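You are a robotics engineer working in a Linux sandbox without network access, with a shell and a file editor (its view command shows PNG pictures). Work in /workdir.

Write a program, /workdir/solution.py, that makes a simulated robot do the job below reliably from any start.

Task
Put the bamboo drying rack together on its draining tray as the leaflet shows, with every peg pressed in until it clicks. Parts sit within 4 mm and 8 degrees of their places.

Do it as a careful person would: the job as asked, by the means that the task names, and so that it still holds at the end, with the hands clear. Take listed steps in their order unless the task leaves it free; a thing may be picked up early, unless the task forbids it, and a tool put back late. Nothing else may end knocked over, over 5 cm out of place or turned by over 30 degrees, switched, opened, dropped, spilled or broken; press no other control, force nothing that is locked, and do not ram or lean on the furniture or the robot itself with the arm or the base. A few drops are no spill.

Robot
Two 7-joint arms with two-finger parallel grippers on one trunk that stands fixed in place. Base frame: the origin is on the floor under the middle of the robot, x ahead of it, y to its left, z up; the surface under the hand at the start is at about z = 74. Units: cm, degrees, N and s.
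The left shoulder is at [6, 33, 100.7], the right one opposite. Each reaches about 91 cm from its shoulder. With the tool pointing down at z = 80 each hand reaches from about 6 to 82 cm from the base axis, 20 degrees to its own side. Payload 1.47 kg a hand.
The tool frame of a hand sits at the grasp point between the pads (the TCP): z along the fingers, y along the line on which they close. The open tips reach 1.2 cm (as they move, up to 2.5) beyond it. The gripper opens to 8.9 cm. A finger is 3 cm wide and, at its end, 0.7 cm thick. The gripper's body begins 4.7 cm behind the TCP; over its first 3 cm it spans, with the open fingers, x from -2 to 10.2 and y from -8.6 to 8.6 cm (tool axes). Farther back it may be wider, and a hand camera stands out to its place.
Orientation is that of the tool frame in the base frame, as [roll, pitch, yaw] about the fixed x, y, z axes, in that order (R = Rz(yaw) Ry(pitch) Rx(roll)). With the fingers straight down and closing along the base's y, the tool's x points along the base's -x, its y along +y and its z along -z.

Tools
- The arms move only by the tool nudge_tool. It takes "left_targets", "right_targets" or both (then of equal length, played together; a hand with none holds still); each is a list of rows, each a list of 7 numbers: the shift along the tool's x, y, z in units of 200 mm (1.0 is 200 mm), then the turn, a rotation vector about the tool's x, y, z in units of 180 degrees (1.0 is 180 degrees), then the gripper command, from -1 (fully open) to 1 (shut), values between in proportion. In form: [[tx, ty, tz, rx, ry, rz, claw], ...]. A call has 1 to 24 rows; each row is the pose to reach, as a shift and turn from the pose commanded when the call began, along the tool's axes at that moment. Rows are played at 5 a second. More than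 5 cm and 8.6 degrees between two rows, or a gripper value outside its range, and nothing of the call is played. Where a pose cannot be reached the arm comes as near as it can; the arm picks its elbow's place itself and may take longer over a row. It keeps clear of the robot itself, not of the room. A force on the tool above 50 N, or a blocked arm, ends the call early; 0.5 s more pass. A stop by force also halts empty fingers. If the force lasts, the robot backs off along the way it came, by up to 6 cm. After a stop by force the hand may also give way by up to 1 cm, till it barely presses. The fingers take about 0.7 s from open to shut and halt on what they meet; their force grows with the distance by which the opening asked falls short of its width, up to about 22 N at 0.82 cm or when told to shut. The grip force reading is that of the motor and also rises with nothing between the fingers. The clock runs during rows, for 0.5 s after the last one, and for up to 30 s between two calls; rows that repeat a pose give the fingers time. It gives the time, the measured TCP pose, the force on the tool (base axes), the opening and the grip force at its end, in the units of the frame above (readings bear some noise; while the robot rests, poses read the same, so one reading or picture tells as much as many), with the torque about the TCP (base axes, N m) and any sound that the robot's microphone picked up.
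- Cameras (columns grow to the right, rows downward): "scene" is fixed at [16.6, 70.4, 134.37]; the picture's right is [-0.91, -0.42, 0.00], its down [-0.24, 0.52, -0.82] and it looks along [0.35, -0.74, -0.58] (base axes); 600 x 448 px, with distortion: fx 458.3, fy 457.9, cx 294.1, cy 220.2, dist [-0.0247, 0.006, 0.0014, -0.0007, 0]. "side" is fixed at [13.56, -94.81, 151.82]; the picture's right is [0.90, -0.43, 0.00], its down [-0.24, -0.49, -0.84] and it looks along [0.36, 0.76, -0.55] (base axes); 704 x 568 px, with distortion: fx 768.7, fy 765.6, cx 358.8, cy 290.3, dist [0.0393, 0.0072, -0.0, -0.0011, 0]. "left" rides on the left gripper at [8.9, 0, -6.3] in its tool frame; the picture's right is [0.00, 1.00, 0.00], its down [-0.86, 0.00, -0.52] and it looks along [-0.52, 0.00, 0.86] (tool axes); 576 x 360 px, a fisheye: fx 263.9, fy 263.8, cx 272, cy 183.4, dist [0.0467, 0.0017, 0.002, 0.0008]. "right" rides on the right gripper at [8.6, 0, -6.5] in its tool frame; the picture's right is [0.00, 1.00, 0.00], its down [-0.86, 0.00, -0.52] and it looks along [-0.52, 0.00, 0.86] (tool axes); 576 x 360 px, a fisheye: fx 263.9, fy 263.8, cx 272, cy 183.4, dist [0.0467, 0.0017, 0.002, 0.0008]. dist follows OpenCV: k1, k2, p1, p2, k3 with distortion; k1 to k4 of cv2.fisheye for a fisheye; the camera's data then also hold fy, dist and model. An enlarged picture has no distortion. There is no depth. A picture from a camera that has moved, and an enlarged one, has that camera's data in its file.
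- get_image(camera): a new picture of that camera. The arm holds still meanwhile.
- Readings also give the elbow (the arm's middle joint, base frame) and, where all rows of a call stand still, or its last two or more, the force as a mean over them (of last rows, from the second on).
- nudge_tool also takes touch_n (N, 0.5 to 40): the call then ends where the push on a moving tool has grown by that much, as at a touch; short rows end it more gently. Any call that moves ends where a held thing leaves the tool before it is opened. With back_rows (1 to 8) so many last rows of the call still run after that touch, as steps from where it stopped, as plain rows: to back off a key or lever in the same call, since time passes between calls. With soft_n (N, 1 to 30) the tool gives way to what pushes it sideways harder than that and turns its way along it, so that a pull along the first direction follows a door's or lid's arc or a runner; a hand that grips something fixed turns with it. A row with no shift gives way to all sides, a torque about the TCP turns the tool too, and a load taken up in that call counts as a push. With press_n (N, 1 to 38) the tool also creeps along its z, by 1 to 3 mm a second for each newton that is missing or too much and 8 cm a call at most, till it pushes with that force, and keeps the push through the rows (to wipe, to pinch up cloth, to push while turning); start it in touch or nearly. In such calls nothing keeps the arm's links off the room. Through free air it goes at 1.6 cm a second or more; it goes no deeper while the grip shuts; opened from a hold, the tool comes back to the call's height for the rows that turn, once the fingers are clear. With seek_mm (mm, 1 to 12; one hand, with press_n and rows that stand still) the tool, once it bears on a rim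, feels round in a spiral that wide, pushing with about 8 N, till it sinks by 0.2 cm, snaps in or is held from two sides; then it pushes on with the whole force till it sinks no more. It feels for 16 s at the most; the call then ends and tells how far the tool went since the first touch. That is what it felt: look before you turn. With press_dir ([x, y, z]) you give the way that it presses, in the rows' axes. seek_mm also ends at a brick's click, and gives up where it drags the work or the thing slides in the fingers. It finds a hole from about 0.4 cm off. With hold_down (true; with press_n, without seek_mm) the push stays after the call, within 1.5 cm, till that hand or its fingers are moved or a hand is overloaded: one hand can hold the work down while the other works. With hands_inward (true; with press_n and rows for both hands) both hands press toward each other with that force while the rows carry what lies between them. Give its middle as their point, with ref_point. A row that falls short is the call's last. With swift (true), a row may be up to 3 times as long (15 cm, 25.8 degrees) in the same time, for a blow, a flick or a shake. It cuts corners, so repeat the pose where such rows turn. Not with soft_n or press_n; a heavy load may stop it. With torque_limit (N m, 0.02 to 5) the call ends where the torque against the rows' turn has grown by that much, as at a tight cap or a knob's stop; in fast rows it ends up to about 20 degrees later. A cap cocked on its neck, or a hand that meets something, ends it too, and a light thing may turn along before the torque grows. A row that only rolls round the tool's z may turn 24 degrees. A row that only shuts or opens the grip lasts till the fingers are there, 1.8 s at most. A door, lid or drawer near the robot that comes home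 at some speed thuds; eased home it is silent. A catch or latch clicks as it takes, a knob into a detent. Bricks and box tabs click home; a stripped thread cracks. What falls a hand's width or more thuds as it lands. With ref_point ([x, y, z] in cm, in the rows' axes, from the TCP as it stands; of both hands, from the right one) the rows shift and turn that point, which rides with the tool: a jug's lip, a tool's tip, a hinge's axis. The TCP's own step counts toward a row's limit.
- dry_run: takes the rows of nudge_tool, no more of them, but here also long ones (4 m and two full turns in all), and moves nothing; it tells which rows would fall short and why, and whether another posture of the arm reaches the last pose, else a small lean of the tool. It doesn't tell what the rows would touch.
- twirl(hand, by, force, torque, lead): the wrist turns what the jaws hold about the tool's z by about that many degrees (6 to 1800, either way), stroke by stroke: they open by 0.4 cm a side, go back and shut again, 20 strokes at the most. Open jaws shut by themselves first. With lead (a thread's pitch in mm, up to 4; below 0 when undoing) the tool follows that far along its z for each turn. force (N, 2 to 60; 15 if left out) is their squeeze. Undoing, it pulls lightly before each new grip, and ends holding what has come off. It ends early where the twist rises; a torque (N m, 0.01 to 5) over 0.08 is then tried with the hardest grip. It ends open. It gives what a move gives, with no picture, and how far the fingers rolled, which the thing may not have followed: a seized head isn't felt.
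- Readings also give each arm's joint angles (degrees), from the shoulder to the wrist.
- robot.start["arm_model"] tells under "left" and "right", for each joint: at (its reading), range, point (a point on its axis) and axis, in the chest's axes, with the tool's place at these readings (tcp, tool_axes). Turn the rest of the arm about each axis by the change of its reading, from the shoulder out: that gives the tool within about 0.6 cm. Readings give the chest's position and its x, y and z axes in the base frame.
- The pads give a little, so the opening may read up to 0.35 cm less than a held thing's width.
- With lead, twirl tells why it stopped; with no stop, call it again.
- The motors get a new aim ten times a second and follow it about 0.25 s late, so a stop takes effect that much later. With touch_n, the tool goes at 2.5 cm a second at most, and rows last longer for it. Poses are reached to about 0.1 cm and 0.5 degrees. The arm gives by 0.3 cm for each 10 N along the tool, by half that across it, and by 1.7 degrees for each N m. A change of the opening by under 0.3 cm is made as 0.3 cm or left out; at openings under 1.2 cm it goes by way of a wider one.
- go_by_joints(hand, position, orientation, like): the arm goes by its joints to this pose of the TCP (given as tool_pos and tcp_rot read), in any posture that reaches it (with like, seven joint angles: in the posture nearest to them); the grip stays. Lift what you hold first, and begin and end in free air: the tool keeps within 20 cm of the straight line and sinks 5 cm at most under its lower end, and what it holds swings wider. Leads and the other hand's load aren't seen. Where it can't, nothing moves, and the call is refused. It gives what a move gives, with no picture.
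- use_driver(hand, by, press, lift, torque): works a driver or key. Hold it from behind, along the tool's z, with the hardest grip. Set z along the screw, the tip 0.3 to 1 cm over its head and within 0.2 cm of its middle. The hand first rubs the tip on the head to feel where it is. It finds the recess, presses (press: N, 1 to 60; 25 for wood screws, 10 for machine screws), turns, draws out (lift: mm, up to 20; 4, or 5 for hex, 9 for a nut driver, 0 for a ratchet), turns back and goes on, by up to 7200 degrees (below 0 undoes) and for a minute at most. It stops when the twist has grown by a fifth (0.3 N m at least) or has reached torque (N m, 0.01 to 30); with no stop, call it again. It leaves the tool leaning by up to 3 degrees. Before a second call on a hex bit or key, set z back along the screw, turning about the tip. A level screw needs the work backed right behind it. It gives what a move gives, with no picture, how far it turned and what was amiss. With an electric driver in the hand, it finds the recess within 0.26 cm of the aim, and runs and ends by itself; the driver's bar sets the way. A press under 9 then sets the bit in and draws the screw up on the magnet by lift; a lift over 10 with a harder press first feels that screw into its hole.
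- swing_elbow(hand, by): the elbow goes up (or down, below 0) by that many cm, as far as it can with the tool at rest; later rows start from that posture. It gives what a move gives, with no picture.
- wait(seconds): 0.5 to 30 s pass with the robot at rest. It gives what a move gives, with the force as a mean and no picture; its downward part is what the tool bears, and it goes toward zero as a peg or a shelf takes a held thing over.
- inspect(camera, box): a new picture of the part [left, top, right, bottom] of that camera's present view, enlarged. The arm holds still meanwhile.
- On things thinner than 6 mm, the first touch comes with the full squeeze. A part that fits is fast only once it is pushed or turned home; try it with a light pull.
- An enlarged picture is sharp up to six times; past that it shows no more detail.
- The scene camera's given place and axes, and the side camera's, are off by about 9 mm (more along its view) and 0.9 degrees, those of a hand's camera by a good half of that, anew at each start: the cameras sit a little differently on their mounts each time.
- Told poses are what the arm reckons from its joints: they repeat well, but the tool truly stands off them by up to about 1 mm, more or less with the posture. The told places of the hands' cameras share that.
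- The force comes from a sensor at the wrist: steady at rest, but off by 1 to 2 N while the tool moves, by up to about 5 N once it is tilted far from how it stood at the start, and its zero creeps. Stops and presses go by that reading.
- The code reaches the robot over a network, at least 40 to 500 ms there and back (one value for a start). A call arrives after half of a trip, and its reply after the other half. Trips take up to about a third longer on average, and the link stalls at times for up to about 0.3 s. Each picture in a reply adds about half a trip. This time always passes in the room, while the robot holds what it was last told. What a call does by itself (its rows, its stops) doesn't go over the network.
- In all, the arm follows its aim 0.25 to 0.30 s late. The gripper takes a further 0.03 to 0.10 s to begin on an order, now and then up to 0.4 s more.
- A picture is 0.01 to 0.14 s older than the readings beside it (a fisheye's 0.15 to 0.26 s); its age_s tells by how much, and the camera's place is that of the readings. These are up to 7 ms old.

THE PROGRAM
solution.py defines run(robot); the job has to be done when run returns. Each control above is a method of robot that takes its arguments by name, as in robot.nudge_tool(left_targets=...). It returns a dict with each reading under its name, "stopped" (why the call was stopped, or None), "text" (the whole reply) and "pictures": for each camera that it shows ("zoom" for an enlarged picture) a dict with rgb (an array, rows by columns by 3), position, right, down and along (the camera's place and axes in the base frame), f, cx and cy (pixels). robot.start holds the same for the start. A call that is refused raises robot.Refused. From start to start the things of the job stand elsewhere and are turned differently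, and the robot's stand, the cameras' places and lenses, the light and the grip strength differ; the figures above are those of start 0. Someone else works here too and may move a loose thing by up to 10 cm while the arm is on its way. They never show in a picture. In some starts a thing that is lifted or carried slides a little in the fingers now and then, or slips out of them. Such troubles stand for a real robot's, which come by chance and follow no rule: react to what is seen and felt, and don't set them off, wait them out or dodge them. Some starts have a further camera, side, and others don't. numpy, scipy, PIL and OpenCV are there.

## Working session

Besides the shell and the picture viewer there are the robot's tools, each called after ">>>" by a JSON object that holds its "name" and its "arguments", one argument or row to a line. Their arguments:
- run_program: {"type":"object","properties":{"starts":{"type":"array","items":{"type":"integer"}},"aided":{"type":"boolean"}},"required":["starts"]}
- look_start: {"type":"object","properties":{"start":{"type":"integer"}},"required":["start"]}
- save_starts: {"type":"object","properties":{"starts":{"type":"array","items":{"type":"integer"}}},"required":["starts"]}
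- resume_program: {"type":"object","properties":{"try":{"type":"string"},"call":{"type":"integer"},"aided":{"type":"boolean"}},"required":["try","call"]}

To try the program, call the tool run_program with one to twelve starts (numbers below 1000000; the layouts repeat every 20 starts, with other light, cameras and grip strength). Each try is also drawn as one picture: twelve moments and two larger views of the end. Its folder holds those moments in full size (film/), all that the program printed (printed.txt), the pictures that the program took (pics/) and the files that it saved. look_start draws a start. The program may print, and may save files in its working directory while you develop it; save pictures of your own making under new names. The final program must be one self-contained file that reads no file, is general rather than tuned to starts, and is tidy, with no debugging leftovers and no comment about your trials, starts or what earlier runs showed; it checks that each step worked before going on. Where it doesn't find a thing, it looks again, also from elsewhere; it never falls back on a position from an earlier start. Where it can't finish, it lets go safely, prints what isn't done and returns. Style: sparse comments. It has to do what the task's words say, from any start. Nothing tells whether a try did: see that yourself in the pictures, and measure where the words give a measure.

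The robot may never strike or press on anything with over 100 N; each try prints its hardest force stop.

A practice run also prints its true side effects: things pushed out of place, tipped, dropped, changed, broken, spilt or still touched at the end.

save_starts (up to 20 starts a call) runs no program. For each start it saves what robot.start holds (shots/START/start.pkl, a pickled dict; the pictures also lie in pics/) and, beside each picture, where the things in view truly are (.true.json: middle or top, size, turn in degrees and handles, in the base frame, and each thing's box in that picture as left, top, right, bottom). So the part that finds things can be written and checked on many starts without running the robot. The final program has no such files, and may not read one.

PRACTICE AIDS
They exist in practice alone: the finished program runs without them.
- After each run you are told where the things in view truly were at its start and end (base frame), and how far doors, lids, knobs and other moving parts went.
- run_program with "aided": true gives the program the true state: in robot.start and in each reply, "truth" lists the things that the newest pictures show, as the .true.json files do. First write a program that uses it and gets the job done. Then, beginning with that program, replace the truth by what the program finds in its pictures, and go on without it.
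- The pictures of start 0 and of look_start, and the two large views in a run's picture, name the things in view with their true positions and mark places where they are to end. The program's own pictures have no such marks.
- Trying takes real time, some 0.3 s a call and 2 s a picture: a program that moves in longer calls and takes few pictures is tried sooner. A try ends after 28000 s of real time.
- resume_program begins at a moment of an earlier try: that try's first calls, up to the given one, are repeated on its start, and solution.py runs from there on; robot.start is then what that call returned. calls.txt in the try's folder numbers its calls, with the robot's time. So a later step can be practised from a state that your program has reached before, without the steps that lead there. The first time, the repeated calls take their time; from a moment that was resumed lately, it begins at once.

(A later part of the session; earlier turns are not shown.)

```bash
cd /workdir; cat dev/f_job.py
```

```text
# ---------------------------------------------------------------- the job

# Where to feel for a hole, in the tool's axes; along the pads a peg's place is less certain than across them.
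HOPS = sorted((np.array([i + j % 2 / 2, 0.87 * j]) * 0.18 for i in range(-5, 6) for j in range(-3, 4)),
              key=lambda hop: np.hypot((hop[0] - 0.07) / 1.6, hop[1]))[:43]


def around(place, reach):
    return [(c - reach, c + reach) for c in place[:2]]


class Job:
    def __init__(self, robot):
        self.robot = robot
        self.arms = [Arm(robot, "left"), Arm(robot, "right")]
        self.scene = Scene()
        self.busy = None

    def use(self, arm):
        if self.busy not in (None, arm):
            self.busy.park()
        self.busy = arm

    def other(self, arm):
        return self.arms[arm is self.arms[0]]

    def check_load(self, arm):
        if arm.load and arm.width < 0.6:
            self.scene.lose(arm.load)
            arm.load = None
            raise Trouble("the part slipped out")

    def travel(self, arm, goal):
        """Goes to the goal, only as high as is needed to clear everything on the way."""
        load = arm.load
        points = skins(self.scene.things, load)
        boxes = hand_boxes(arm.width if load else arm.opening)
        level = max(goal[2, 3], arm.aim[2, 3] if load else TABLE + 15)
        for z in np.arange(level, level + 20, 1.5):
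            goals = [at_height(arm.aim, max(z, arm.aim[2, 3])), at_height(goal, z), goal]
            steps = [step for step in arm.route(goals[:2], 2.0) if step[2, 3] > z - 0.01]
            if all(distance_to(points, step, boxes) > 1.2
                   and not (load and distance_to(points, step @ load.offset, load.shape.boxes) < 1.2) for step in steps):
                break
        goals = [g for g, before in zip(goals, [arm.aim] + goals) if max(gap(g, before)) > 0.01] or [goal]
        arrived = arm.move(*goals, stride=2.5 if load else 4.0)
        self.check_load(arm)
        if not arrived:
            raise Trouble("the arm did not get there")

    # -------- looking

    def look_from(self, arm, eye, target, heading):
        self.use(arm)
        arm.move(arm.looking(eye, target, heading))
        return arm.look()

    def first_sight(self, arm):
        """A view that shows the tray, before it is known how this hand's camera sits on its mount."""
        for x, y, heading in ((46, 14, 25), (54, 4, 60), (50, -4, 25), (52, 22, 90)):
            arm.camera.gains = None
            view = self.look_from(arm, (x, y * arm.sign, TABLE + 35), (x + 10, (y - 4) * arm.sign, TABLE),
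                                  heading * arm.sign)
            if self.scene.find_tray([view], ((40, 86), (-24, 24))):
                return view
        raise Trouble("the tray is not to be seen")

    def calibrate(self, arm):
        """Looks at the tray from all sides and learns from it how the camera sits on the hand."""
        views = [self.first_sight(arm)]
        tray = self.scene.tray
        for eye, target, heading in (((-4, 3, 34), (-4, 15, 0), 95), ((2, 10, 32), (-2, 10, 0), 165),
                                     ((-6, 29, 32), (-4, 11, 0), 255)):
            fit_mount(views, tray)
            eye, target = tray.place + np.array([eye, target]) * (1, arm.sign, 1)
            views.append(self.look_from(arm, eye, target, heading * arm.sign))
        fit_mount(views, tray)
        return views

    def survey(self):
        scene = self.scene
        for arm in self.arms:
            arm.park()
        right, left = (self.calibrate(arm) for arm in self.arms[::-1])
        scene.find_leaflet(left + right)
        x, y, _ = scene.tray.place
        sides = [(left, ((x - 30, x + 26), (y - 20, y + 42))), (right, ((x - 30, x + 26), (y - 42, y + 20)))]
        for shape in (PEG, CUP, SHELF, RAIL, SLAT):
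            for views, area in sides[::-1] if shape.round else sides:
                if scene.lacking(shape):
                    scene.find_upright(views, shape, area)
            if scene.lacking(shape):
                scene.leads[shape] = scene.tray.place
        scene.homes = [Thing(thing.shape, thing.pose) for thing in scene.parts]
        scene.locate_block()

    def observe(self, arm, earlier=()):
        """Takes a picture and brings the things near the hand up to date."""
        scene, view = self.scene, arm.look()
        self.check_load(arm)
        views = [*earlier, view]
        if np.linalg.norm(scene.tray.place - view.eye) < NEAR:
            if scene.track_rack(views):
                scene.leads.pop(TRAY, None)
            else:
                scene.leads[TRAY] = scene.tray.place
        for thing in scene.loose:
            thing.share = scene.track(views, thing) if np.linalg.norm(thing.place - view.eye) < NEAR else None
        if arm.load:
            arm.load.share = scene.track_load(view, arm)
        return view

    def views_of(self, target):
        """Views of the target from several sides, all by one hand."""
        target = np.array([*target[:2], TABLE])
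        arm = min(self.arms, key=lambda a: np.linalg.norm(a.shoulder - target) - 6 * (a is self.busy))
        points, views = skins(self.scene.things), []
        back = unit((arm.shoulder - target) * (1, 1, 0))
        for heading in heading_of(back) + np.array([0, 110, -110, 55, -55]):
            side = flat(0, 0, 0, heading)[:3, 0]
            tools = [arm.looking(target + 25 * UP - 7 * side + pull * back, target + 7 * side, heading)
                     for pull in range(0, 25, 5)]
            tools = [tool for tool in tools if strain(arm, [tool]) < 5 and clearance(points, tool, OPEN) > 2.5]
            if tools and len(views) < 4:
                self.use(arm)
                arm.opening = OPEN
                with contextlib.suppress(Trouble):
                    self.travel(arm, tools[0])
                views.append(self.observe(arm, views))
        return views

    def seek(self, shape, target):
        """Looks for what is lacking of this shape near the target; tells whether all of it was found."""
        scene, area, views = self.scene, around(target, 17), self.views_of(target)
        if len(views) < 2:
            return False
        if shape is TRAY:
            return scene.track_rack(views) or scene.find_tray(views, area)
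        scene.find_upright(views, shape, area)
        if scene.lacking(shape):
            scene.find_fallen(views, shape, area)
            scene.track_block(views)
        return not scene.lacking(shape)

    def recover(self):
        """Looks for the things that are not where they were: there first, then all over the table."""
        scene = self.scene
        for _ in range(len(KIT) + 1):
            if not scene.leads:
                break
            shape = TRAY if TRAY in scene.leads else next(iter(scene.leads))
            elsewhere = [scene.tray.place + (x, y, 0) for x in (-12, 10) for y in (-26, 0, 26)]
            lead = scene.leads[shape]
            targets = [lead] + sorted(elsewhere, key=lambda place: np.linalg.norm(place - lead))
            if not any(self.seek(shape, target) for target in targets) and shape is TRAY:
                raise Trouble("the tray is not to be seen")
            scene.leads.pop(shape, None)
        scene.locate_block()

    # -------- taking and leaving

    def miss(self, thing, why):
        if thing in self.scene.loose:
            self.scene.lose(thing)
        raise Trouble(why)

    def take(self, thing, hold):
        """Closes the hand on the part, after a near look at it."""
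        scene, arm, before = self.scene, hold.arm, thing.pose
        arm.opening = OPEN
        self.travel(arm, backed_off(hold.tool, 8))
        view = self.observe(arm)
        if thing.offset is not None:
            _, thing.pose = scene.trial([view], thing, before, (0.3, 0.3, 0.3, 1, 1, 1), reaches=WIDE)
            scene.note('observe', Thing(thing.shape, before), thing, _, 0)
        elif thing.shape is PEG and thing.share and thing in scene.parts:
            scene.right_way_up([view], thing, thing.share)
        distance, angle = gap(thing.pose, before)
        if thing not in scene.parts or distance > 1 or angle > 8:
            raise Trouble("the part is not where it was")
        tool = thing.pose @ inv(before) @ hold.tool
        arm.opening = hold.opening
        # Beside a lying peg the fingertips feel their way down to what it lies on.
        deeper = 0.8 * (thing.shape is PEG and hold.grasp.face == 1 and thing.offset is None)
        if arm.feel(backed_off(tool, 4), raised(tool, -deeper), force=6, stride=0.5):
            if gap(arm.pose, tool)[0] > max(0.3, deeper + 0.1):
                self.miss(thing, "the fingers met something")
            if deeper:
                thing.pose = raised(thing.pose, arm.pose[2, 3] - tool[2, 3] + 0.3)
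                arm.move(raised(arm.aim, 0.15))
        arm.grip(0)
        if abs(arm.width - hold.grasp.width) > 0.4:
            arm.grip(hold.opening)
            self.miss(thing, "the fingers did not close on the part")
        # The pads centre the part and square it; along them it stays where it was.
        offset = inv(hold.grasp.tool)
        offset[[0, 2], 3] = apply(inv(arm.pose), thing.place)[[0, 2]]
        return offset

    def pick(self, thing, hold):
        arm = hold.arm
        self.use(arm)
        thing.failures[arm] += 3
        thing.offset, arm.load = self.take(thing, hold), thing
        thing.origin = thing.pose
        view = self.observe(arm)
        if not thing.shape.round and self.scene.held_amiss(view, thing):
            self.release(arm, hold.opening)
            self.miss(thing, "the part is not in the fingers as it should be")
        thing.failures[arm] -= 3

    def release(self, arm, opening, back=8):
        thing, arm.load = arm.load, None
        arm.grip(opening)
        arm.move(backed_off(arm.aim, 4), stride=2)
        arm.opening = OPEN
        arm.move(backed_off(arm.aim, back - 4), stride=1.5)
        thing.offset = None

    def hand_over(self, giver, face, goals):
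        """Passes the part to the other hand, which takes it from that face."""
        scene, taker, thing = self.scene, self.other(giver), giver.load
        x, y, _ = scene.tray.place
        plan = plan_handover(giver, taker, face, goals, scene.things, (x - 16, y / 2))
        if plan is None:
            raise Trouble("the part can't be handed over")
        tool, hold = plan
        variant = inv(tool @ thing.offset) @ hold.pose
        self.travel(giver, tool)
        self.observe(giver)
        thing.pose = hold.pose = thing.pose @ variant
        scene.obstacles[Hand] = Thing(Hand(giver.width), giver.pose)
        try:
            offset = self.take(thing, hold)
        except Trouble:
            taker.grip(hold.opening)
            taker.move(backed_off(taker.aim, 8))
            taker.park()
            raise
        finally:
            del scene.obstacles[Hand]
        self.release(giver, giver.width + 2)
        giver.park()
        thing.offset, taker.load, self.busy = offset, thing, taker
        self.observe(taker)
        return taker

    def turn_up(self, arm, face, goals):
        """Passes a part that is held from that face from hand to hand; gives the arm that holds it from the top."""
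        thing = arm.load
        if face == 0:
            return arm
        if face == 2:
            return self.hand_over(self.hand_over(arm, 1, goals), 0, goals)
        arm = self.hand_over(arm, 0, goals)
        if thing.shape is CUP:  # which end is the open one shows only when it stands upright
            self.travel(arm, raised(swung(thing.pose, UP, thing.place), 3) @ inv(thing.offset))
            self.observe(arm)
            if thing.share < 0.5:
                thing.offset = thing.offset @ face_turn(CUP, 2)
                return self.turn_up(arm, 2, goals)
        return arm

    def hold_at(self, arm, poses):
        """The best way for the loaded hand to bring its part to one of these poses."""
        grasp = Grasp(inv(arm.load.offset), 0, arm.width + 0.1)
        return best_hold(arm, grasp, poses, skins(self.scene.things, arm.load))

    def set_down(self, arm):
        """Puts the part where one like it lay, or else lowers it where it is."""
        scene, thing = self.scene, arm.load
        spots = [Thing(thing.shape, thing.origin)] + [home for home in scene.homes if home.shape is thing.shape]
        free = [spot.pose for spot in spots if not any(overlap(spot, t) for t in scene.things if t is not thing)]
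        hold = self.hold_at(arm, [variant for pose in free for variant in place_poses(thing.shape, pose)])
        tool = raised(arm.aim, TABLE - lowest(thing.pose, thing.shape.boxes))
        if hold:
            self.travel(arm, raised(hold.tool, 2.5))
            tool = hold.tool
        arm.feel(raised(tool, -0.3), force=4, stride=0.3)
        self.check_load(arm)
        self.release(arm, hold.opening if hold else arm.width + 1)
        thing.pose = laid_flat(thing.shape, thing.pose)
        self.observe(arm)

    # -------- seating

    def seat_bar(self, arm, tool, depth):
        """Lowers a bar into its place, rubbing it to and fro where it lands on an edge."""
        axis, last, part = 0, np.inf, tool @ arm.load.offset
        for span, leeway in ((0.4, 0.12), (0.4, 0.12), (0.45, 0.27), (0.6, 0.27), (0.6, 0.27), (None, 0.27)):
            arm.feel(raised(tool, -0.5), force=5, stride=0.15)
            self.check_load(arm)
            short = arm.pose[2, 3] - tool[2, 3]
            self.scene.note('short', short)
            if short < leeway or short > depth + 0.5 or span is None:
                return short < leeway
            axis, last = int(short > 0.6) if short < last - 0.15 else 1 - axis, short
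            sweep = span * np.sin(np.linspace(0, 2 * np.pi, 21))
            arm.play([shifted(tool, step * part[:3, axis] + (short - 0.3) * UP) for step in sweep], touch_n=15)

    def seat_cup(self, arm, tool, depth):
        for last in (False, True):
            arm.feel(at_height(arm.aim, tool[2, 3] - 0.6), force=4, stride=0.4)
            self.check_load(arm)
            self.scene.note('short', arm.pose[2, 3] - tool[2, 3])
            inside = arm.pose[2, 3] - tool[2, 3] < depth - 1.2
            if inside or last:
                return inside
            arm.feel_round()

    def press(self, arm, spot, limit):
        """Presses down till a peg clicks or stands firm against this force; tells whether it bore the push."""
        top, bears = arm.pose[2, 3], True
        for _ in range(16):
            # Under load the arm sags sideways, which would cant the peg; a held peg shows where its hole is.
            aside = spot[:2, 3] - arm.pose[:2, 3]
            if arm.load:
                aside += np.clip(arm.push[:2] / 12 - aside, -0.3, 0.3)
            before, down = arm.pose[2, 3], 0.45 if np.linalg.norm(aside) < 0.25 else 0.15
            arm.play([shifted(arm.aim, [*aside, -down])] * 2)
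            self.check_load(arm)
            sunk = top - arm.pose[2, 3]
            bears = sunk < 0.45 or arm.push[2] > 2.5
            firm = arm.push[2] > limit and before - arm.pose[2, 3] < 0.2 * down
            if arm.clicked or firm or not bears or sunk > TENON + 0.3:
                break
        self.scene.note('pressed', arm.clicked, top - arm.pose[2, 3], arm.push, arm.pose[:2, 3] - spot[:2, 3])
        arm.move(arm.pose)
        return bears

    def press_in(self, arm, spot, tool):
        """Presses on a peg that seems to have found its hole; tells whether it went in."""
        level = arm.pose[2, 3]
        for over, limit in ((spot, 11), (tool, 15), (tool, 15)):
            bears = self.press(arm, over, limit)
            sunk = level - arm.pose[2, 3]
            if arm.clicked or not bears or not 0.14 < sunk < TENON:
                break
        self.scene.note('ended', (arm.pose[:3, 3] - tool[:3, 3]) @ flat(0, 0, 0, yaw_of(tool))[:3, :2], arm.push, yaw_of(tool))
        if sunk > TENON and not arm.clicked:
            raise Trouble("the peg gives way in the fingers")
        return arm.clicked or (bears and sunk > 0.2)

    def seat_peg(self, arm, tool, depth):
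        """Touches down here and there till the peg finds its hole, and presses it in; tells whether it is in."""
        arm.clicked, arm.idle_force = False, arm.force
        axes, rim = flat(0, 0, 0, yaw_of(tool))[:3, :2], tool[2, 3] + depth
        spots, levels, passed, misses = [shifted(tool, axes @ hop) for hop in HOPS], [], None, 0
        while spots:  # dragged over the wood or pressed on it, the peg would pivot between the pads
            spot = spots.pop(0)
            if levels:
                rim = max(levels[-3:])
                clear = max(rim, tool[2, 3] + depth) + 0.45
                arm.move(at_height(arm.aim, clear), at_height(spot, clear), stride=0.5)
            touched = arm.feel(raised(spot, -0.5), force=3.5, stride=0.25)
            self.check_load(arm)
            level = arm.pose[2, 3]
            self.scene.note('short', level - tool[2, 3], (spot[:3, 3] - tool[:3, 3]) @ axes, (arm.pose[:3, 3] - tool[:3, 3]) @ axes)
            if passed is not None and 0.13 < level - levels[-1] < 0.6:  # so the last touch was in the hole
                spots.insert(0, passed)
            levels.append(level)
            passed = spot
            if touched and 0.085 < rim - level < 0.6:
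                if self.press_in(arm, spot, tool):
                    return True
                passed, misses = None, misses + 1
                if misses == 4:
                    raise Trouble("the peg stands askew in the fingers")
        return False

    def press_top(self, arm, peg, slot):
        """Presses a peg that stands in its hole home with the shut fingertips."""
        top, seated_top = (apply(pose, UP * PEG.size[2] / 2) for pose in (peg.pose, self.scene.goal(slot)))
        hold = plan_poke([arm] if arm else self.arms, spins(frame(top)), skins(self.scene.things, peg))
        if hold is None:
            raise Trouble("no hand reaches the peg's top")
        arm, home, firm = hold.arm, shifted(hold.tool, seated_top - top), False
        self.use(arm)
        arm.grip(0)
        self.travel(arm, raised(hold.tool, 3))
        arm.clicked, arm.idle_force = False, arm.force
        if arm.feel(raised(hold.tool, -1), force=3.5, stride=0.25):
            firm = self.press(arm, home, 30) and abs(arm.pose[2, 3] - home[2, 3]) < 0.2
        arm.move(raised(arm.aim, 2.5))
        arm.opening = OPEN
        arm.move(backed_off(arm.aim, 3), stride=1)
        if not arm.clicked and not firm:
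            self.miss(peg, "the peg did not go home")

    def place(self, arm, slot):
        scene, thing = self.scene, arm.load
        hover = slot.depth + (7 if thing.shape is RAIL else 2)
        seat = {PEG: self.seat_peg, CUP: self.seat_cup}.get(thing.shape, self.seat_bar)
        for _ in range(4):
            goal = scene.goal(slot)
            hold = self.hold_at(arm, place_poses(thing.shape, goal))
            if hold is None:
                raise Trouble("this hand can't bring the part to its place")
            self.travel(arm, raised(hold.tool, hover))
            view = self.observe(arm)
            if TRAY in scene.leads:
                raise Trouble("the tray is not where it was")
            tool = scene.goal(slot, view) @ inv(goal) @ hold.pose @ inv(thing.offset)
            distance, angle = gap(tool, hold.tool)
            if distance > 1 or angle > 4:
                continue
            arm.move(raised(tool, slot.depth + 0.8), stride=2)
            if seat(arm, tool, slot.depth):
                break
            arm.move(at_height(arm.pose, tool[2, 3] + slot.depth + 1.5), stride=1)
        else:
            raise Trouble("the part does not go in")
        self.release(arm, hold.opening, 12 if thing.shape is RAIL else 8)
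        if thing.shape is PEG:
            if not arm.clicked:
                thing.pose = raised(goal, 0.4)
                self.press_top(arm, thing, slot)
            return scene.seat(slot, thing)
        view = arm.look()
        scene.track_rack([view])
        scene.verify([view], slot, thing)
        if thing in scene.loose:  # one picture tells little about height
            views = self.views_of(thing.place)
            if thing in scene.loose:
                scene.verify(views, slot, thing)
        if not slot.thing:
            raise Trouble("the part does not sit right")

    def drag(self, thing, hold, by):
        """Shifts a lying thing over the table with the shut fingertips."""
        scene, arm, before = self.scene, hold.arm, thing.pose
        self.use(arm)
        arm.opening = OPEN
        self.travel(arm, backed_off(hold.tool, 8))
        scene.track_block([self.observe(arm)])
        if not thing.share or thing not in scene.things:
            raise Trouble("the thing is not where it was")
        tool, pushed = thing.pose @ inv(before) @ hold.tool, is_pushed(thing, by)
        arm.grip(0)
        touched = arm.feel(backed_off(tool, 3), raised(tool, 0 if pushed else -0.5), force=4, stride=0.3)
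        if touched == pushed or arm.pose[2, 3] > tool[2, 3] + 1:
            self.miss(thing, "the fingers did not find the thing")
        start = arm.pose
        if pushed:
            arm.feel(shifted(start, by), force=8, stride=0.5)
        else:
            arm.wipe(by)
        moved = (arm.pose - start)[:3, 3] * (1, 1, 0)
        thing.pose = shifted(thing.pose, moved - 0.4 * unit(by))
        arm.move(backed_off(shifted(arm.aim, -0.3 * pushed * unit(by)), 4), stride=1)
        arm.opening = OPEN
        arm.move(backed_off(arm.aim, 4), stride=1.5)
        scene.track_block([self.observe(arm)])

    def bring_within_reach(self, shelf, goals):
        """Draws a shelf that lies too far out toward the robot."""
        scene = self.scene
        way = min(((arm.shoulder - shelf.place) * (1, 1, 0) for arm in self.arms), key=np.linalg.norm)
        if np.linalg.norm(way) > 70 and not plan_pick(self.arms, shelf, goals, scene.things, 8):
            by = 6 * unit(way)
            if hold := plan_drag(self.arms, shelf, by, scene.things):
                self.drag(shelf, hold, by)
                self.recover()

    def make_room(self, parts):
        """Shifts one of these parts, or the block beside it, to give the fingers room; tells whether it did."""
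        scene, block, ways = self.scene, self.scene.obstacles.get(BLOCK), []
        for thing in parts:
            if thing.place[2] < TABLE + 2.5 and lowest(thing.pose, thing.shape.boxes) < TABLE + 0.25:
                ways += ways_clear(thing, scene.things, scene.homes)
                ways += ways_aside(block, thing, scene.things) if block else []
        best = (0, None)
        for worth, thing, by in sorted(ways, key=lambda way: -way[0]):
            if worth > best[0] and (hold := plan_drag(self.arms, thing, by, scene.things)):
                best = best_of([best, (worth / (1 + hold.cost / 10), (thing, hold, by))])
        if best[1]:
            self.drag(*best[1])
        return bool(best[1])

    def choose(self, slot, goals):
        """The part that is best taken for the slot, and the hold on it; one that lies in the slot comes first."""
        scene, best = self.scene, None
        parts = [thing for thing in scene.loose if thing.shape is slot.shape]
        parts = [thing for thing in parts if overlap(thing, Thing(slot.shape, goals[0][0]))] or parts
        for thing in sorted(parts, key=lambda thing: -thing.pose[2, 2]):
            hold = plan_pick(self.arms, thing, goals, scene.things, best[1].cost if best else 60)
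            best = (thing, hold) if hold else best
        cramped = best is None or (slot.shape.round and best[1].cost > 9 and slot.tries < 5)
        if cramped and self.make_room(parts):
            slot.tries -= 0.5
            raise Trouble("room had to be made first")
        if best:
            return best
        scene.leads[slot.shape] = scene.tray.place
        slot.tries += 2
        for thing in parts:
            scene.lose(thing)
        raise Trouble("no part for it can be gripped as it lies")

    def fill(self, slot):
        self.recover()
        goal = self.scene.goal(slot)
        goals = place_poses(slot.shape, goal)
        for thing in self.scene.loose if slot.shape is PEG else ():
            if thing.shape is PEG and gap(thing.pose, goal)[0] < 1.2 and thing.pose[2, 2] > 0.96:
                self.press_top(None, thing, slot)
                return self.scene.seat(slot, thing)
        for thing in self.scene.loose if slot.shape is SHELF else ():
            if thing.shape is SHELF:
                self.bring_within_reach(thing, goals)
        thing, hold = self.choose(slot, goals)
        self.pick(thing, hold)
        self.place(self.turn_up(hold.arm, hold.grasp.face, goals), slot)

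    def withdraw(self):
        """After a step that failed: the hand is emptied and drawn back."""
        arm = self.busy
        if arm is None:
            return
        for _ in range(2):
            with contextlib.suppress(Trouble):
                if arm.load:
                    self.set_down(arm)
        if arm.load:
            self.release(arm, arm.width + 1)
        height = arm.aim[2, 3] - TABLE
        if height < 14:
            arm.move(backed_off(arm.aim, min(6, 14 - height)), stride=2)

    def check_rack(self):
        """Looks the rack over; a part that does not sit in its place counts as loose or lost again."""
        views = self.views_of(self.scene.tray.place)
        for slot in self.scene.slots:
            thing, slot.thing = slot.thing, None
            if thing:
                self.scene.verify(views, slot, thing)

    def assemble(self):
        while slot := self.scene.next_slot():
            slot.tries += 1
            try:
                self.fill(slot)
            except Trouble:
                self.withdraw()
            if not self.scene.next_slot():
                self.check_rack()


def run(robot):
    job = Job(robot)
    try:
        job.survey()
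        job.assemble()
    except Exception as trouble:
        print("Stopped:", trouble)
    finally:
        with contextlib.suppress(Trouble):
            job.withdraw()
            job.use(None)
    undone = [slot.name for slot in job.scene.slots if not slot.thing]
    print("Not done: " + ", ".join(undone) if undone else "The rack is assembled.")
```

```bash
cd /workdir; grep -n "short" runs/032_start715/log.txt | head -60; cat runs/032_start715/printed.txt | tail -20; ls runs/032_start715
```

```text
132:   short 0.01
161:   short 0.39
164:   short -0.02
199:   short 0.33
202:   short 0.06
232:   short 0.01
262:   short 0.02
292:   short 0.03
318:   short 0.47
321:   short 0.48
324:   short 0.46
327:   short 0.47
330:   short 0.46
333:   short 0.43
344:   short 0.46
347:   short 0.47
350:   short 0.47
353:   short 0.45
356:   short 0.42
359:   short 0.45
369:   short 1.64
372:   short 0.44
375:   short 0.47
378:   short 0.43
381:   short 0.43
384:   short 0.44
395:   short 0.09
434:   short 0.82 [0.0, 0.0] [0.0, -0.0]
551:   short 0.79 [0.0, 0.0] [-0.07, -0.0]
589:   short 0.83 [0.0, 0.0] [0.03, 0.02]
623:   short 0.83 [0.0, 0.0] [0.03, 0.02]
657:   short 0.78 [0.0, 0.0] [0.01, 0.03]
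690:   short 0.81 [0.0, 0.0] [0.05, -0.02]
725:   short 0.82 [0.0, 0.0] [-0.02, 0.03]
Stopped: min() iterable argument is empty
Not done: near peg of slat 4, cup
real 1587s 2 troubles
calls.txt
film
film.png
log.txt
looks.pkl
pics
printed.txt
solution.py
```

```bash
cd /workdir; cat dev/c_vision.py
```

```text
# ---------------------------------------------------------------- seeing

TABLE_COLOUR = np.array([140, 120, 98], np.float32)


def sample(image, uv):
    pts = np.ascontiguousarray(uv.reshape(-1, 2), np.float32)
    pad = -len(pts) % 1024
    grid = np.vstack([pts, np.zeros((pad, 2), np.float32)]).reshape(-1, 1024, 2)
    if not len(grid):
        return np.zeros(uv.shape[:-1] + image.shape[2:], np.float32)
    values = cv2.remap(image, grid, None, cv2.INTER_LINEAR, borderMode=cv2.BORDER_REPLICATE)
    return values.reshape(-1, *image.shape[2:])[:len(pts)].reshape(uv.shape[:-1] + image.shape[2:])


def hidden(eye, points, pose, boxes, grow, depth=1):
    """Which points lie behind one of the boxes, seen from the eye; with a greater depth, also before them."""
    back = inv(pose)
    origin = apply(back, eye)
    ray = apply(back, points) - origin
    ray = np.where(np.abs(ray) < 1e-9, 1e-9, ray)[:, None]
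    a, b = (boxes[:, 0] - grow - origin) / ray, (boxes[:, 1] + grow - origin) / ray
    enter, leave = np.minimum(a, b).max(2), np.maximum(a, b).min(2)
    return ((enter < leave) & (enter < depth) & (leave > 0)).any(1)


class Camera:
    """What is learnt about one hand's camera: how it sits on its mount, and its colour balance."""

    def __init__(self):
        self.error = np.eye(4)
        self.gains = None


class View:
    def __init__(self, picture, camera, tool, width):
        self.camera, self.tool, self.lens = camera, tool, picture
        self.told = camera_pose(picture)
        self.slack = np.eye(4)
        self.fingers = finger_boxes(width)
        rgb = cv2.GaussianBlur(np.asarray(picture["rgb"], np.float32), (0, 0), 0.7)
        h, w, _ = rgb.shape
        x, y = np.meshgrid(np.arange(w), np.arange(h))
        usable = (x > 3) & (y > 3) & (x < w - 4) & (y < h - 4)
        usable &= np.hypot(x - picture["cx"], y - picture["cy"]) < 1.1 * picture["f"]
        self.usable = usable.astype(np.float32)
        if camera.gains is None:
            camera.gains = TABLE_COLOUR / self.table_colour(rgb)
        r, g, b = np.moveaxis(rgb * camera.gains, 2, 0)
        self.channels = np.dstack([r + g - 1.3 * b, 2 * (b - r), 1.5 * b, 2.5 * (g - 1.22 * b)])

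    @property
    def pose(self):
        return self.told @ self.camera.error @ self.slack

    @property
    def eye(self):
        return self.pose[:3, 3]

    def project(self, points):
        pose, lens = self.pose, self.lens
        d = (points - pose[:3, 3]) @ pose[:3, :3]
        r = np.hypot(d[..., 0], d[..., 1]) + 1e-9
        angle = np.minimum(np.arctan2(r, d[..., 2]), 1.5)
        a2, k = angle * angle, lens["dist"]
        scale = angle * (1 + a2 * (k[0] + a2 * (k[1] + a2 * (k[2] + a2 * k[3])))) / r
        return np.stack([lens["cx"] + lens["f"] * scale * d[..., 0], lens["cy"] + lens["fy"] * scale * d[..., 1]], -1)

    def free(self, things=()):
        """The part of the picture that neither the fingers nor these things take up."""
        mask = self.usable.copy()
        solids = [(t.pose, t.shape.boxes) for t in things if t.shape.hides]
        for pose, boxes in [(self.tool, self.fingers)] + solids:
            for one in boxes + [[-0.15], [0.15]]:
                for piece in pieces(one, 4.0):
                    uv = self.project(apply(pose, piece))
                    cv2.fillConvexPoly(mask, cv2.convexHull(uv.round().astype(np.int32)), 0)
        return mask

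    def sees(self, points, things):
        seen = sample(self.usable, self.project(points)) > 0.99
        seen &= ~hidden(self.eye, points, self.tool, self.fingers, 0.08)
        for thing in things:
            seen[seen] = ~hidden(self.eye, points[seen], thing.pose, thing.shape.boxes, -0.03)
        return seen

    def likeness(self, uv, shape):
        """From 0 to 1, how much these pixels have the shape's colour."""
        _, cool, white, yellow = np.moveaxis(sample(self.channels, uv), -1, 0)
        if shape is TRAY:
            return np.clip((cool + 45) / 20, 0, 1) * (white < 280)
        if shape is CUP:
            return np.clip((white - 130) / 40, 0, 1)
        return np.clip((yellow - 14) / 16, 0, 1)

    def table_colour(self, rgb):
        x, y = np.meshgrid(np.arange(42, 80.0), np.arange(-25, 40.0))
        uv = self.project(np.stack([x, y, 0 * x + TABLE], -1))
        colours = sample(rgb, uv)[sample(self.free(), uv) > 0.99]
        colours = colours[colours.max(1) > 40]
        warm = np.log((colours[:, 0] + 12) / (colours[:, 2] + 12))
        # The table is the commonest of the warm colours; the tray is bluer, floor and bamboo are yellower.
        levels = np.arange(0.1, 0.7, 0.01)
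        votes = [np.sum(np.abs(warm - v) < 0.04) for v in levels]
        return np.median(colours[np.abs(warm - levels[np.argmax(votes)]) < 0.05], 0)


def camera_pose(picture):
    u, _, vt = np.linalg.svd(np.c_[picture["right"], picture["down"], picture["along"]])
    pose = frame(picture["position"])
    pose[:3, :3] = u @ vt
    return pose


def pieces(one, length):
    """The corners of a box, cut into pieces short enough to stay straight in a fisheye's picture."""
    cuts = [np.linspace(a, b, int(np.ceil((b - a) / length)) + 1) for a, b in one.T]
    return [list(itertools.product(*spans)) for spans in itertools.product(*(zip(c, c[1:]) for c in cuts))]


def facing(poses, eye):
    """Poses of a round thing, turned about its axis so that x points at the eye."""
    out = poses.copy()
    z = poses[..., :3, 2]
    y = unit(np.cross(z, eye - poses[..., :3, 3] + (1e-4, 0, 0)))
    out[..., :3, 0], out[..., :3, 1] = np.cross(y, z), y
    return out


def visible_edges(view, thing, others):
    """The thing's edges that should show, in the base frame: points, tangents, ways out, channels."""
    pose = facing(thing.pose, view.eye) if thing.shape.round else thing.pose
    e = thing.shape.outline(pose, view.eye)
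    points, tangents, outs = apply(pose, e["point"]), e["tangent"] @ pose[:3, :3].T, e["out"] @ pose[:3, :3].T
    others = [t for t in others if t is not thing]
    seen = view.sees(points + 0.1 * outs, others) & view.sees(points, others + [thing] * (not thing.shape.round))
    rim = e["channel"] == YELLOW
    for other in others + [thing]:
        if other.shape.bamboo:  # bamboo has no silhouette before bamboo
            test = seen & rim
            beside = points[test] + 0.12 * outs[test] * (1 if other is thing else 2)
            seen[test] = ~hidden(view.eye, beside, other.pose, other.shape.boxes, 0, depth=9)
    return points[seen], tangents[seen], outs[seen], e["channel"][seen]


def match_edges(view, thing, others, reach):
    """For each visible edge point: the point, its normal in the picture, its channel, its offset and its strength."""
    points, tangents, outs, channel = visible_edges(view, thing, others)
    uv = view.project(points)
    along = unit(view.project(points + 0.01 * tangents) - uv)
    normals = np.c_[along[:, 1], -along[:, 0]]
    normals *= np.sign(((view.project(points + 0.01 * outs) - uv) * normals).sum(1))[:, None]
    steps = np.arange(-reach - 1.5, reach + 1.6, 0.5)
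    line = uv[:, None] + steps[:, None] * normals[:, None]
    rows = np.arange(len(points))
    profile = sum(sample(view.channels, line + k * along[:, None])[rows, :, channel] for k in (-1, 0, 1)) / 3
    slope, steps = profile[:, :-4] - profile[:, 4:], steps[2:-2]
    inner = slope[:, 1:-1]
    peaks = np.where((inner >= slope[:, :-2]) & (inner >= slope[:, 2:]), inner, 0)
    best = (peaks * np.exp(-0.5 * (steps[1:-1] / reach) ** 2)).argmax(1) + 1
    a, b, c = slope[rows, best - 1], slope[rows, best], slope[rows, best + 1]
    offsets = steps[best] + 0.25 * np.clip((a - c) / np.minimum(a - 2 * b + c, -1e-6), -1, 1)
    return points, normals, channel, offsets, np.clip((peaks[rows, best - 1] - 6) / 20, 0, 1)


def motion_rows(view, points, normals, origin, axes):
    """Pixels along the normals for each cm of shift along, and each degree of turn about, the axes."""
    uv = view.project(points)
    pull = np.stack([((view.project(points + 1e-3 * e) - uv) * normals).sum(1) * 1e3 for e in np.eye(3)], 1)
    return np.c_[pull @ axes, np.radians(np.cross(points - origin, pull) @ axes)]


def motion(step, origin, axes):
    """The move that shifts along the axes and turns about them at the origin."""
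    move = frame(rotvec=axes @ step[3:])
    move[:3, 3] = origin - move[:3, :3] @ origin + axes @ step[:3]
    return move


RESTING = (1, 1, 0.03, 0.05, 0.05, 5)
LOOSE = (1, 1, 1, 5, 5, 5)
PIXEL_NOISE = np.array([0.8, 0.8, 0.8, 1.5])  # by channel


def fit(views, things, others=(), sigma=RESTING, axes=np.eye(3), reaches=(4, 3, 2, 1.5), errors=()):
    """Moves the things as one till their edges lie on those in the views.

    Errors of the cameras' poses are fitted along; each is a transform, its freedom, and the views that it bears on.
    """
    others = list(things) + [t for t in others if t not in things]
    prior = np.concatenate([sigma] + [freedom for _, freedom, _ in errors]) ** -2.0
    origin, moved = things[0].place, np.zeros(6)
    for reach in reaches:
        blocks, offsets, weights = [], [], []
        for view, thing in itertools.product(views, things):
            points, normals, channel, off, weight = match_edges(view, thing, others, reach)
            rows = [motion_rows(view, points, normals, origin, axes)]
            if errors:
                own = -motion_rows(view, points, normals, view.eye, view.pose[:3, :3])
                rows += [own * (view in where) for _, _, where in errors]
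            blocks.append(np.hstack(rows))
            offsets.append(off)
            weights.append(weight / PIXEL_NOISE[channel] ** 2)
        J, r, w = np.vstack(blocks), np.concatenate(offsets), np.concatenate(weights)
        state = np.concatenate([moved] + [np.r_[T[:3, 3], rotvec_of(T)] for T, _, _ in errors])
        step = np.zeros(len(prior))
        for width in (1.0, 0.5, 0.3, 0.3):
            Jw = J.T * (w / (1 + ((r - J @ step) / (width * reach)) ** 2) ** 2)
            step = np.linalg.solve(Jw @ J + np.diag(prior), Jw @ r - prior * state)
        moved = moved + step[:6]
        move = motion(step[:6], origin, axes)
        origin = apply(move, origin)
        for thing in things:
            pose = move @ thing.pose
            thing.pose = swung(thing.pose, pose[:3, 2], pose[:3, 3]) if thing.shape.round else pose
        for (T, _, _), change in zip(errors, step[6:].reshape(-1, 2, 3)):
            T[:] = T @ frame(*change)


def fit_mount(views, tray):
    """Learns from its views of the tray how a camera sits on its mount."""
    errors = [(views[0].camera.error, [1] * 6, views)] + [(view.slack, [0.03] * 3 + [0.04] * 3, [view]) for view in views]
    fit(views, [tray], reaches=(12, 9, 6, 4, 3, 2, 1.5, 1.5), errors=errors)


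def support(views, thing, others=()):
    """How well the pictures bear a thing out: the share of its edges found in place, and their number."""
    found = total = 0
    for view in views:
        points, _, _, offsets, weights = match_edges(view, thing, others, 2)
        slack = np.maximum(1.2, 0.07 * view.lens["f"] / np.linalg.norm(points - view.eye, axis=1))
        found += np.sum(np.minimum(2 * weights, 1) * (np.abs(offsets) < slack))
        total += len(points)
    return found / max(total, 1), total


def contrast(views, shape, poses, margin, others=()):
    """For many poses at once: how much the inside stands out along the outline."""
    total, count = np.zeros(len(poses)), np.zeros(len(poses))
    edges = shape.edges[shape.edges["channel"] == COOL] if shape is TRAY else shape.edges
    edges = edges[np.random.default_rng(0).permutation(len(edges))[:70 if shape is TRAY else 400]]
    inward = min(margin, 0.15) if shape is CUP else margin
    for view in views:
        free, eye = view.free(others), view.eye
        for first in range(0, len(poses), 2000):
            part = slice(first, first + 2000)
            turned = facing(poses[part], eye) if shape.round else poses[part]
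            turns, places = turned[:, :3, :3], turned[:, :3, 3]
            k, n = np.nonzero(shape.shown(edges, np.einsum("kij,ki->kj", turns, eye - places), turns[:, 2]))
            points, outs = ((turns @ edges[name].T)[k, :, n] for name in ("point", "out"))
            inner, outer = (view.project(places[k] + points + d * outs) for d in (-inward, margin))
            step = (sample(view.channels, inner) - sample(view.channels, outer))[np.arange(len(n)), edges["channel"][n]]
            ok = (sample(free, inner) > 0.99) & (sample(free, outer) > 0.99)
            total[part] += np.bincount(k, np.tanh(step / 45) * ok, len(turns))
            count[part] += np.bincount(k, ok, len(turns))
    return total / (count + 15)


class Hull:
    """A grid over a box of space: where the views allow a thing of the shape's colour, and where they ask for one."""

    def __init__(self, views, shape, room, known):
        self.step, self.origin = 0.8 if shape is TRAY else 0.3, room[0]
        axes = [np.arange(a, b + 1e-6, self.step) for a, b in room.T]
        self.points = np.stack(np.meshgrid(*axes, indexing="ij"), -1)
        votes = []
        for view in views:
            uv = view.project(self.points)
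            votes.append(np.where(sample(view.free(known), uv) > 0.99, view.likeness(uv, shape), 2))
        votes = np.sort(votes + [np.full(self.points.shape[:3], 2)], 0)
        shown = (votes < 2).sum(0)
        # Of four views or more, one may have something else in front.
        self.miss = np.where(shown > 0, 1 - np.minimum(np.where(shown > 3, votes[1], votes[0]), 1), 0.3)
        if shape is not TRAY:  # the floor has the bamboo's colour, but all over
            width = int(9 / self.step)
            self.miss[uniform_filter(((self.miss < 0.5) & (shown > 0)) * 1.0, (width, width, 1)) > 0.75] = 1

    def miss_at(self, points):
        index = np.round((points - self.origin) / self.step).astype(int)
        return self.miss[tuple(np.clip(index, 0, np.array(self.miss.shape) - 1).T)]

    def within(self, poses, points):
        """Those of the poses that keep nearly all these points within the hull."""
        return poses[sum(self.miss_at(poses[:, :3, :3] @ point + poses[:, :3, 3]) for point in points) < 2]

    def fill(self, shape, turns):
        """The poses with these turns at which the shape lies within the hull."""
        anchors, out = self.points[self.miss < 0.5], []
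        for turn in turns:
            spots = anchors - apply(turn, shape.core[0])
            misses = np.zeros(len(spots))
            for i, point in enumerate(apply(turn, shape.core)):
                misses += self.miss_at(spots + point)
                keep = misses < 0.7 + 0.1 * i
                spots, misses = spots[keep], misses[keep]
            out.append(poses_at(spots, turn))
        return np.concatenate(out)


def poses_at(spots, turn):
    poses = np.tile(turn, (len(spots), 1, 1))
    poses[:, :3, 3] = spots
    return poses


def best_apart(poses, scores, shape, count):
    """The best poses that are not next to a better one."""
    found = []
    while len(found) < count and len(poses) and scores.max() > 0.2:
        best = poses[scores.argmax()]
        found.append(best)
        apart = np.linalg.norm(poses[:, :3, 3] - best[:3, 3], axis=1) > 1.5
        axes = [2] if shape.round else [0, 1, 2]
        apart |= (poses[:, :3, axes] * best[:3, axes]).sum(1).min(1) < 0.95
        poses, scores = poses[apart], scores[apart]
    return found


def search_upright(views, shape, area, level, count, known=()):
    """Likely poses, best first, of a shape that stands upright at this level within the area."""
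    z = level + (0 if shape is TRAY else shape.size[2] / 2)
    reach = shape.size[2] / 2 if shape is PEG else 0
    hull = Hull(views, shape, box(*area, (z - reach, z + reach)), known)
    if shape is CUP:
        poses = poses_at(hull.points.reshape(-1, 3), np.eye(4))
    else:
        poses = hull.fill(shape, [flat(0, 0, 0, yaw) for yaw in range(0, 1 if shape.round else shape.period, 3)])
        poses = poses[np.abs(poses[:, 2, 3] - z) < hull.step / 2]
        poses[:, 2, 3] = z
    return best_apart(poses, contrast(views, shape, poses, 0.7 if shape is TRAY else 0.35, known), shape, count)


def search_fallen(views, shape, area, count, known):
    """Likely poses, best first, of a part that lies in any way within the area."""
    hull = Hull(views, shape, box(*area, (TABLE + 0.6, TABLE + 9)), known)
    step = 80 / shape.size.max()
    along_x = frame(rotvec=(0, 90 * shape.round, 0))
    lines = hull.fill(shape, [flat(0, 0, 0, yaw) @ frame(rotvec=(0, pitch, 0)) @ along_x
                              for pitch in np.arange(0, 90 if shape.round else 35, step)
                              for yaw in np.arange(0, 360, step / np.cos(np.radians(pitch)))])
    if shape.round:
        ways = [np.eye(4), frame(rotvec=(180, 0, 0))]
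    else:
        rolls = np.arange(0, 360, 90 / round(shape.size[1:].max() / 1.4))
        ways = [flat(0, 0, 0, yaw) @ frame(rotvec=(roll, 0, 0)) for yaw in range(0, shape.period, 180) for roll in rolls]
    shuffled = np.random.default_rng(0).permutation
    lines = shuffled(lines)[:40000]
    poses = np.concatenate([lines @ way for way in ways])
    if not shape.round:
        corners = np.array(list(itertools.product((-0.9, 0.9), (-1, 1), (-1, 1))))
        poses = hull.within(poses, corners * (shape.size / 2 - 0.55))
    poses = shuffled(poses)[:40000]
    return best_apart(poses, contrast(views, shape, poses, 0.35, known), shape, count)


def slide_in(views, thing, others, spans, axes=np.eye(3), origin=None, margin=0.2):
    """Tries the thing on a grid of shifts and turns (span and step for each of six) and leaves it at the best."""
    ranges = [np.arange(-span, span + 1e-6, step) if span else [0] for span, step in spans]
    steps = np.array(list(itertools.product(*ranges)))
    origin = thing.place if origin is None else origin
    turns = Rotation.from_rotvec(steps[:, 3:] @ axes.T, degrees=True).as_matrix()
    poses = np.tile(np.eye(4), (len(steps), 1, 1))
    poses[:, :3, :3] = turns @ thing.pose[:3, :3]
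    poses[:, :3, 3] = turns @ (thing.place - origin) + origin + steps[:, :3] @ axes.T
    scores = contrast(views, thing.shape, poses, margin, [t for t in others if t is not thing])
    scores -= 0.02 * np.sum((steps / [max(span, 1e-6) for span, _ in spans]) ** 2, 1)
    thing.pose = poses[scores.argmax()]
```

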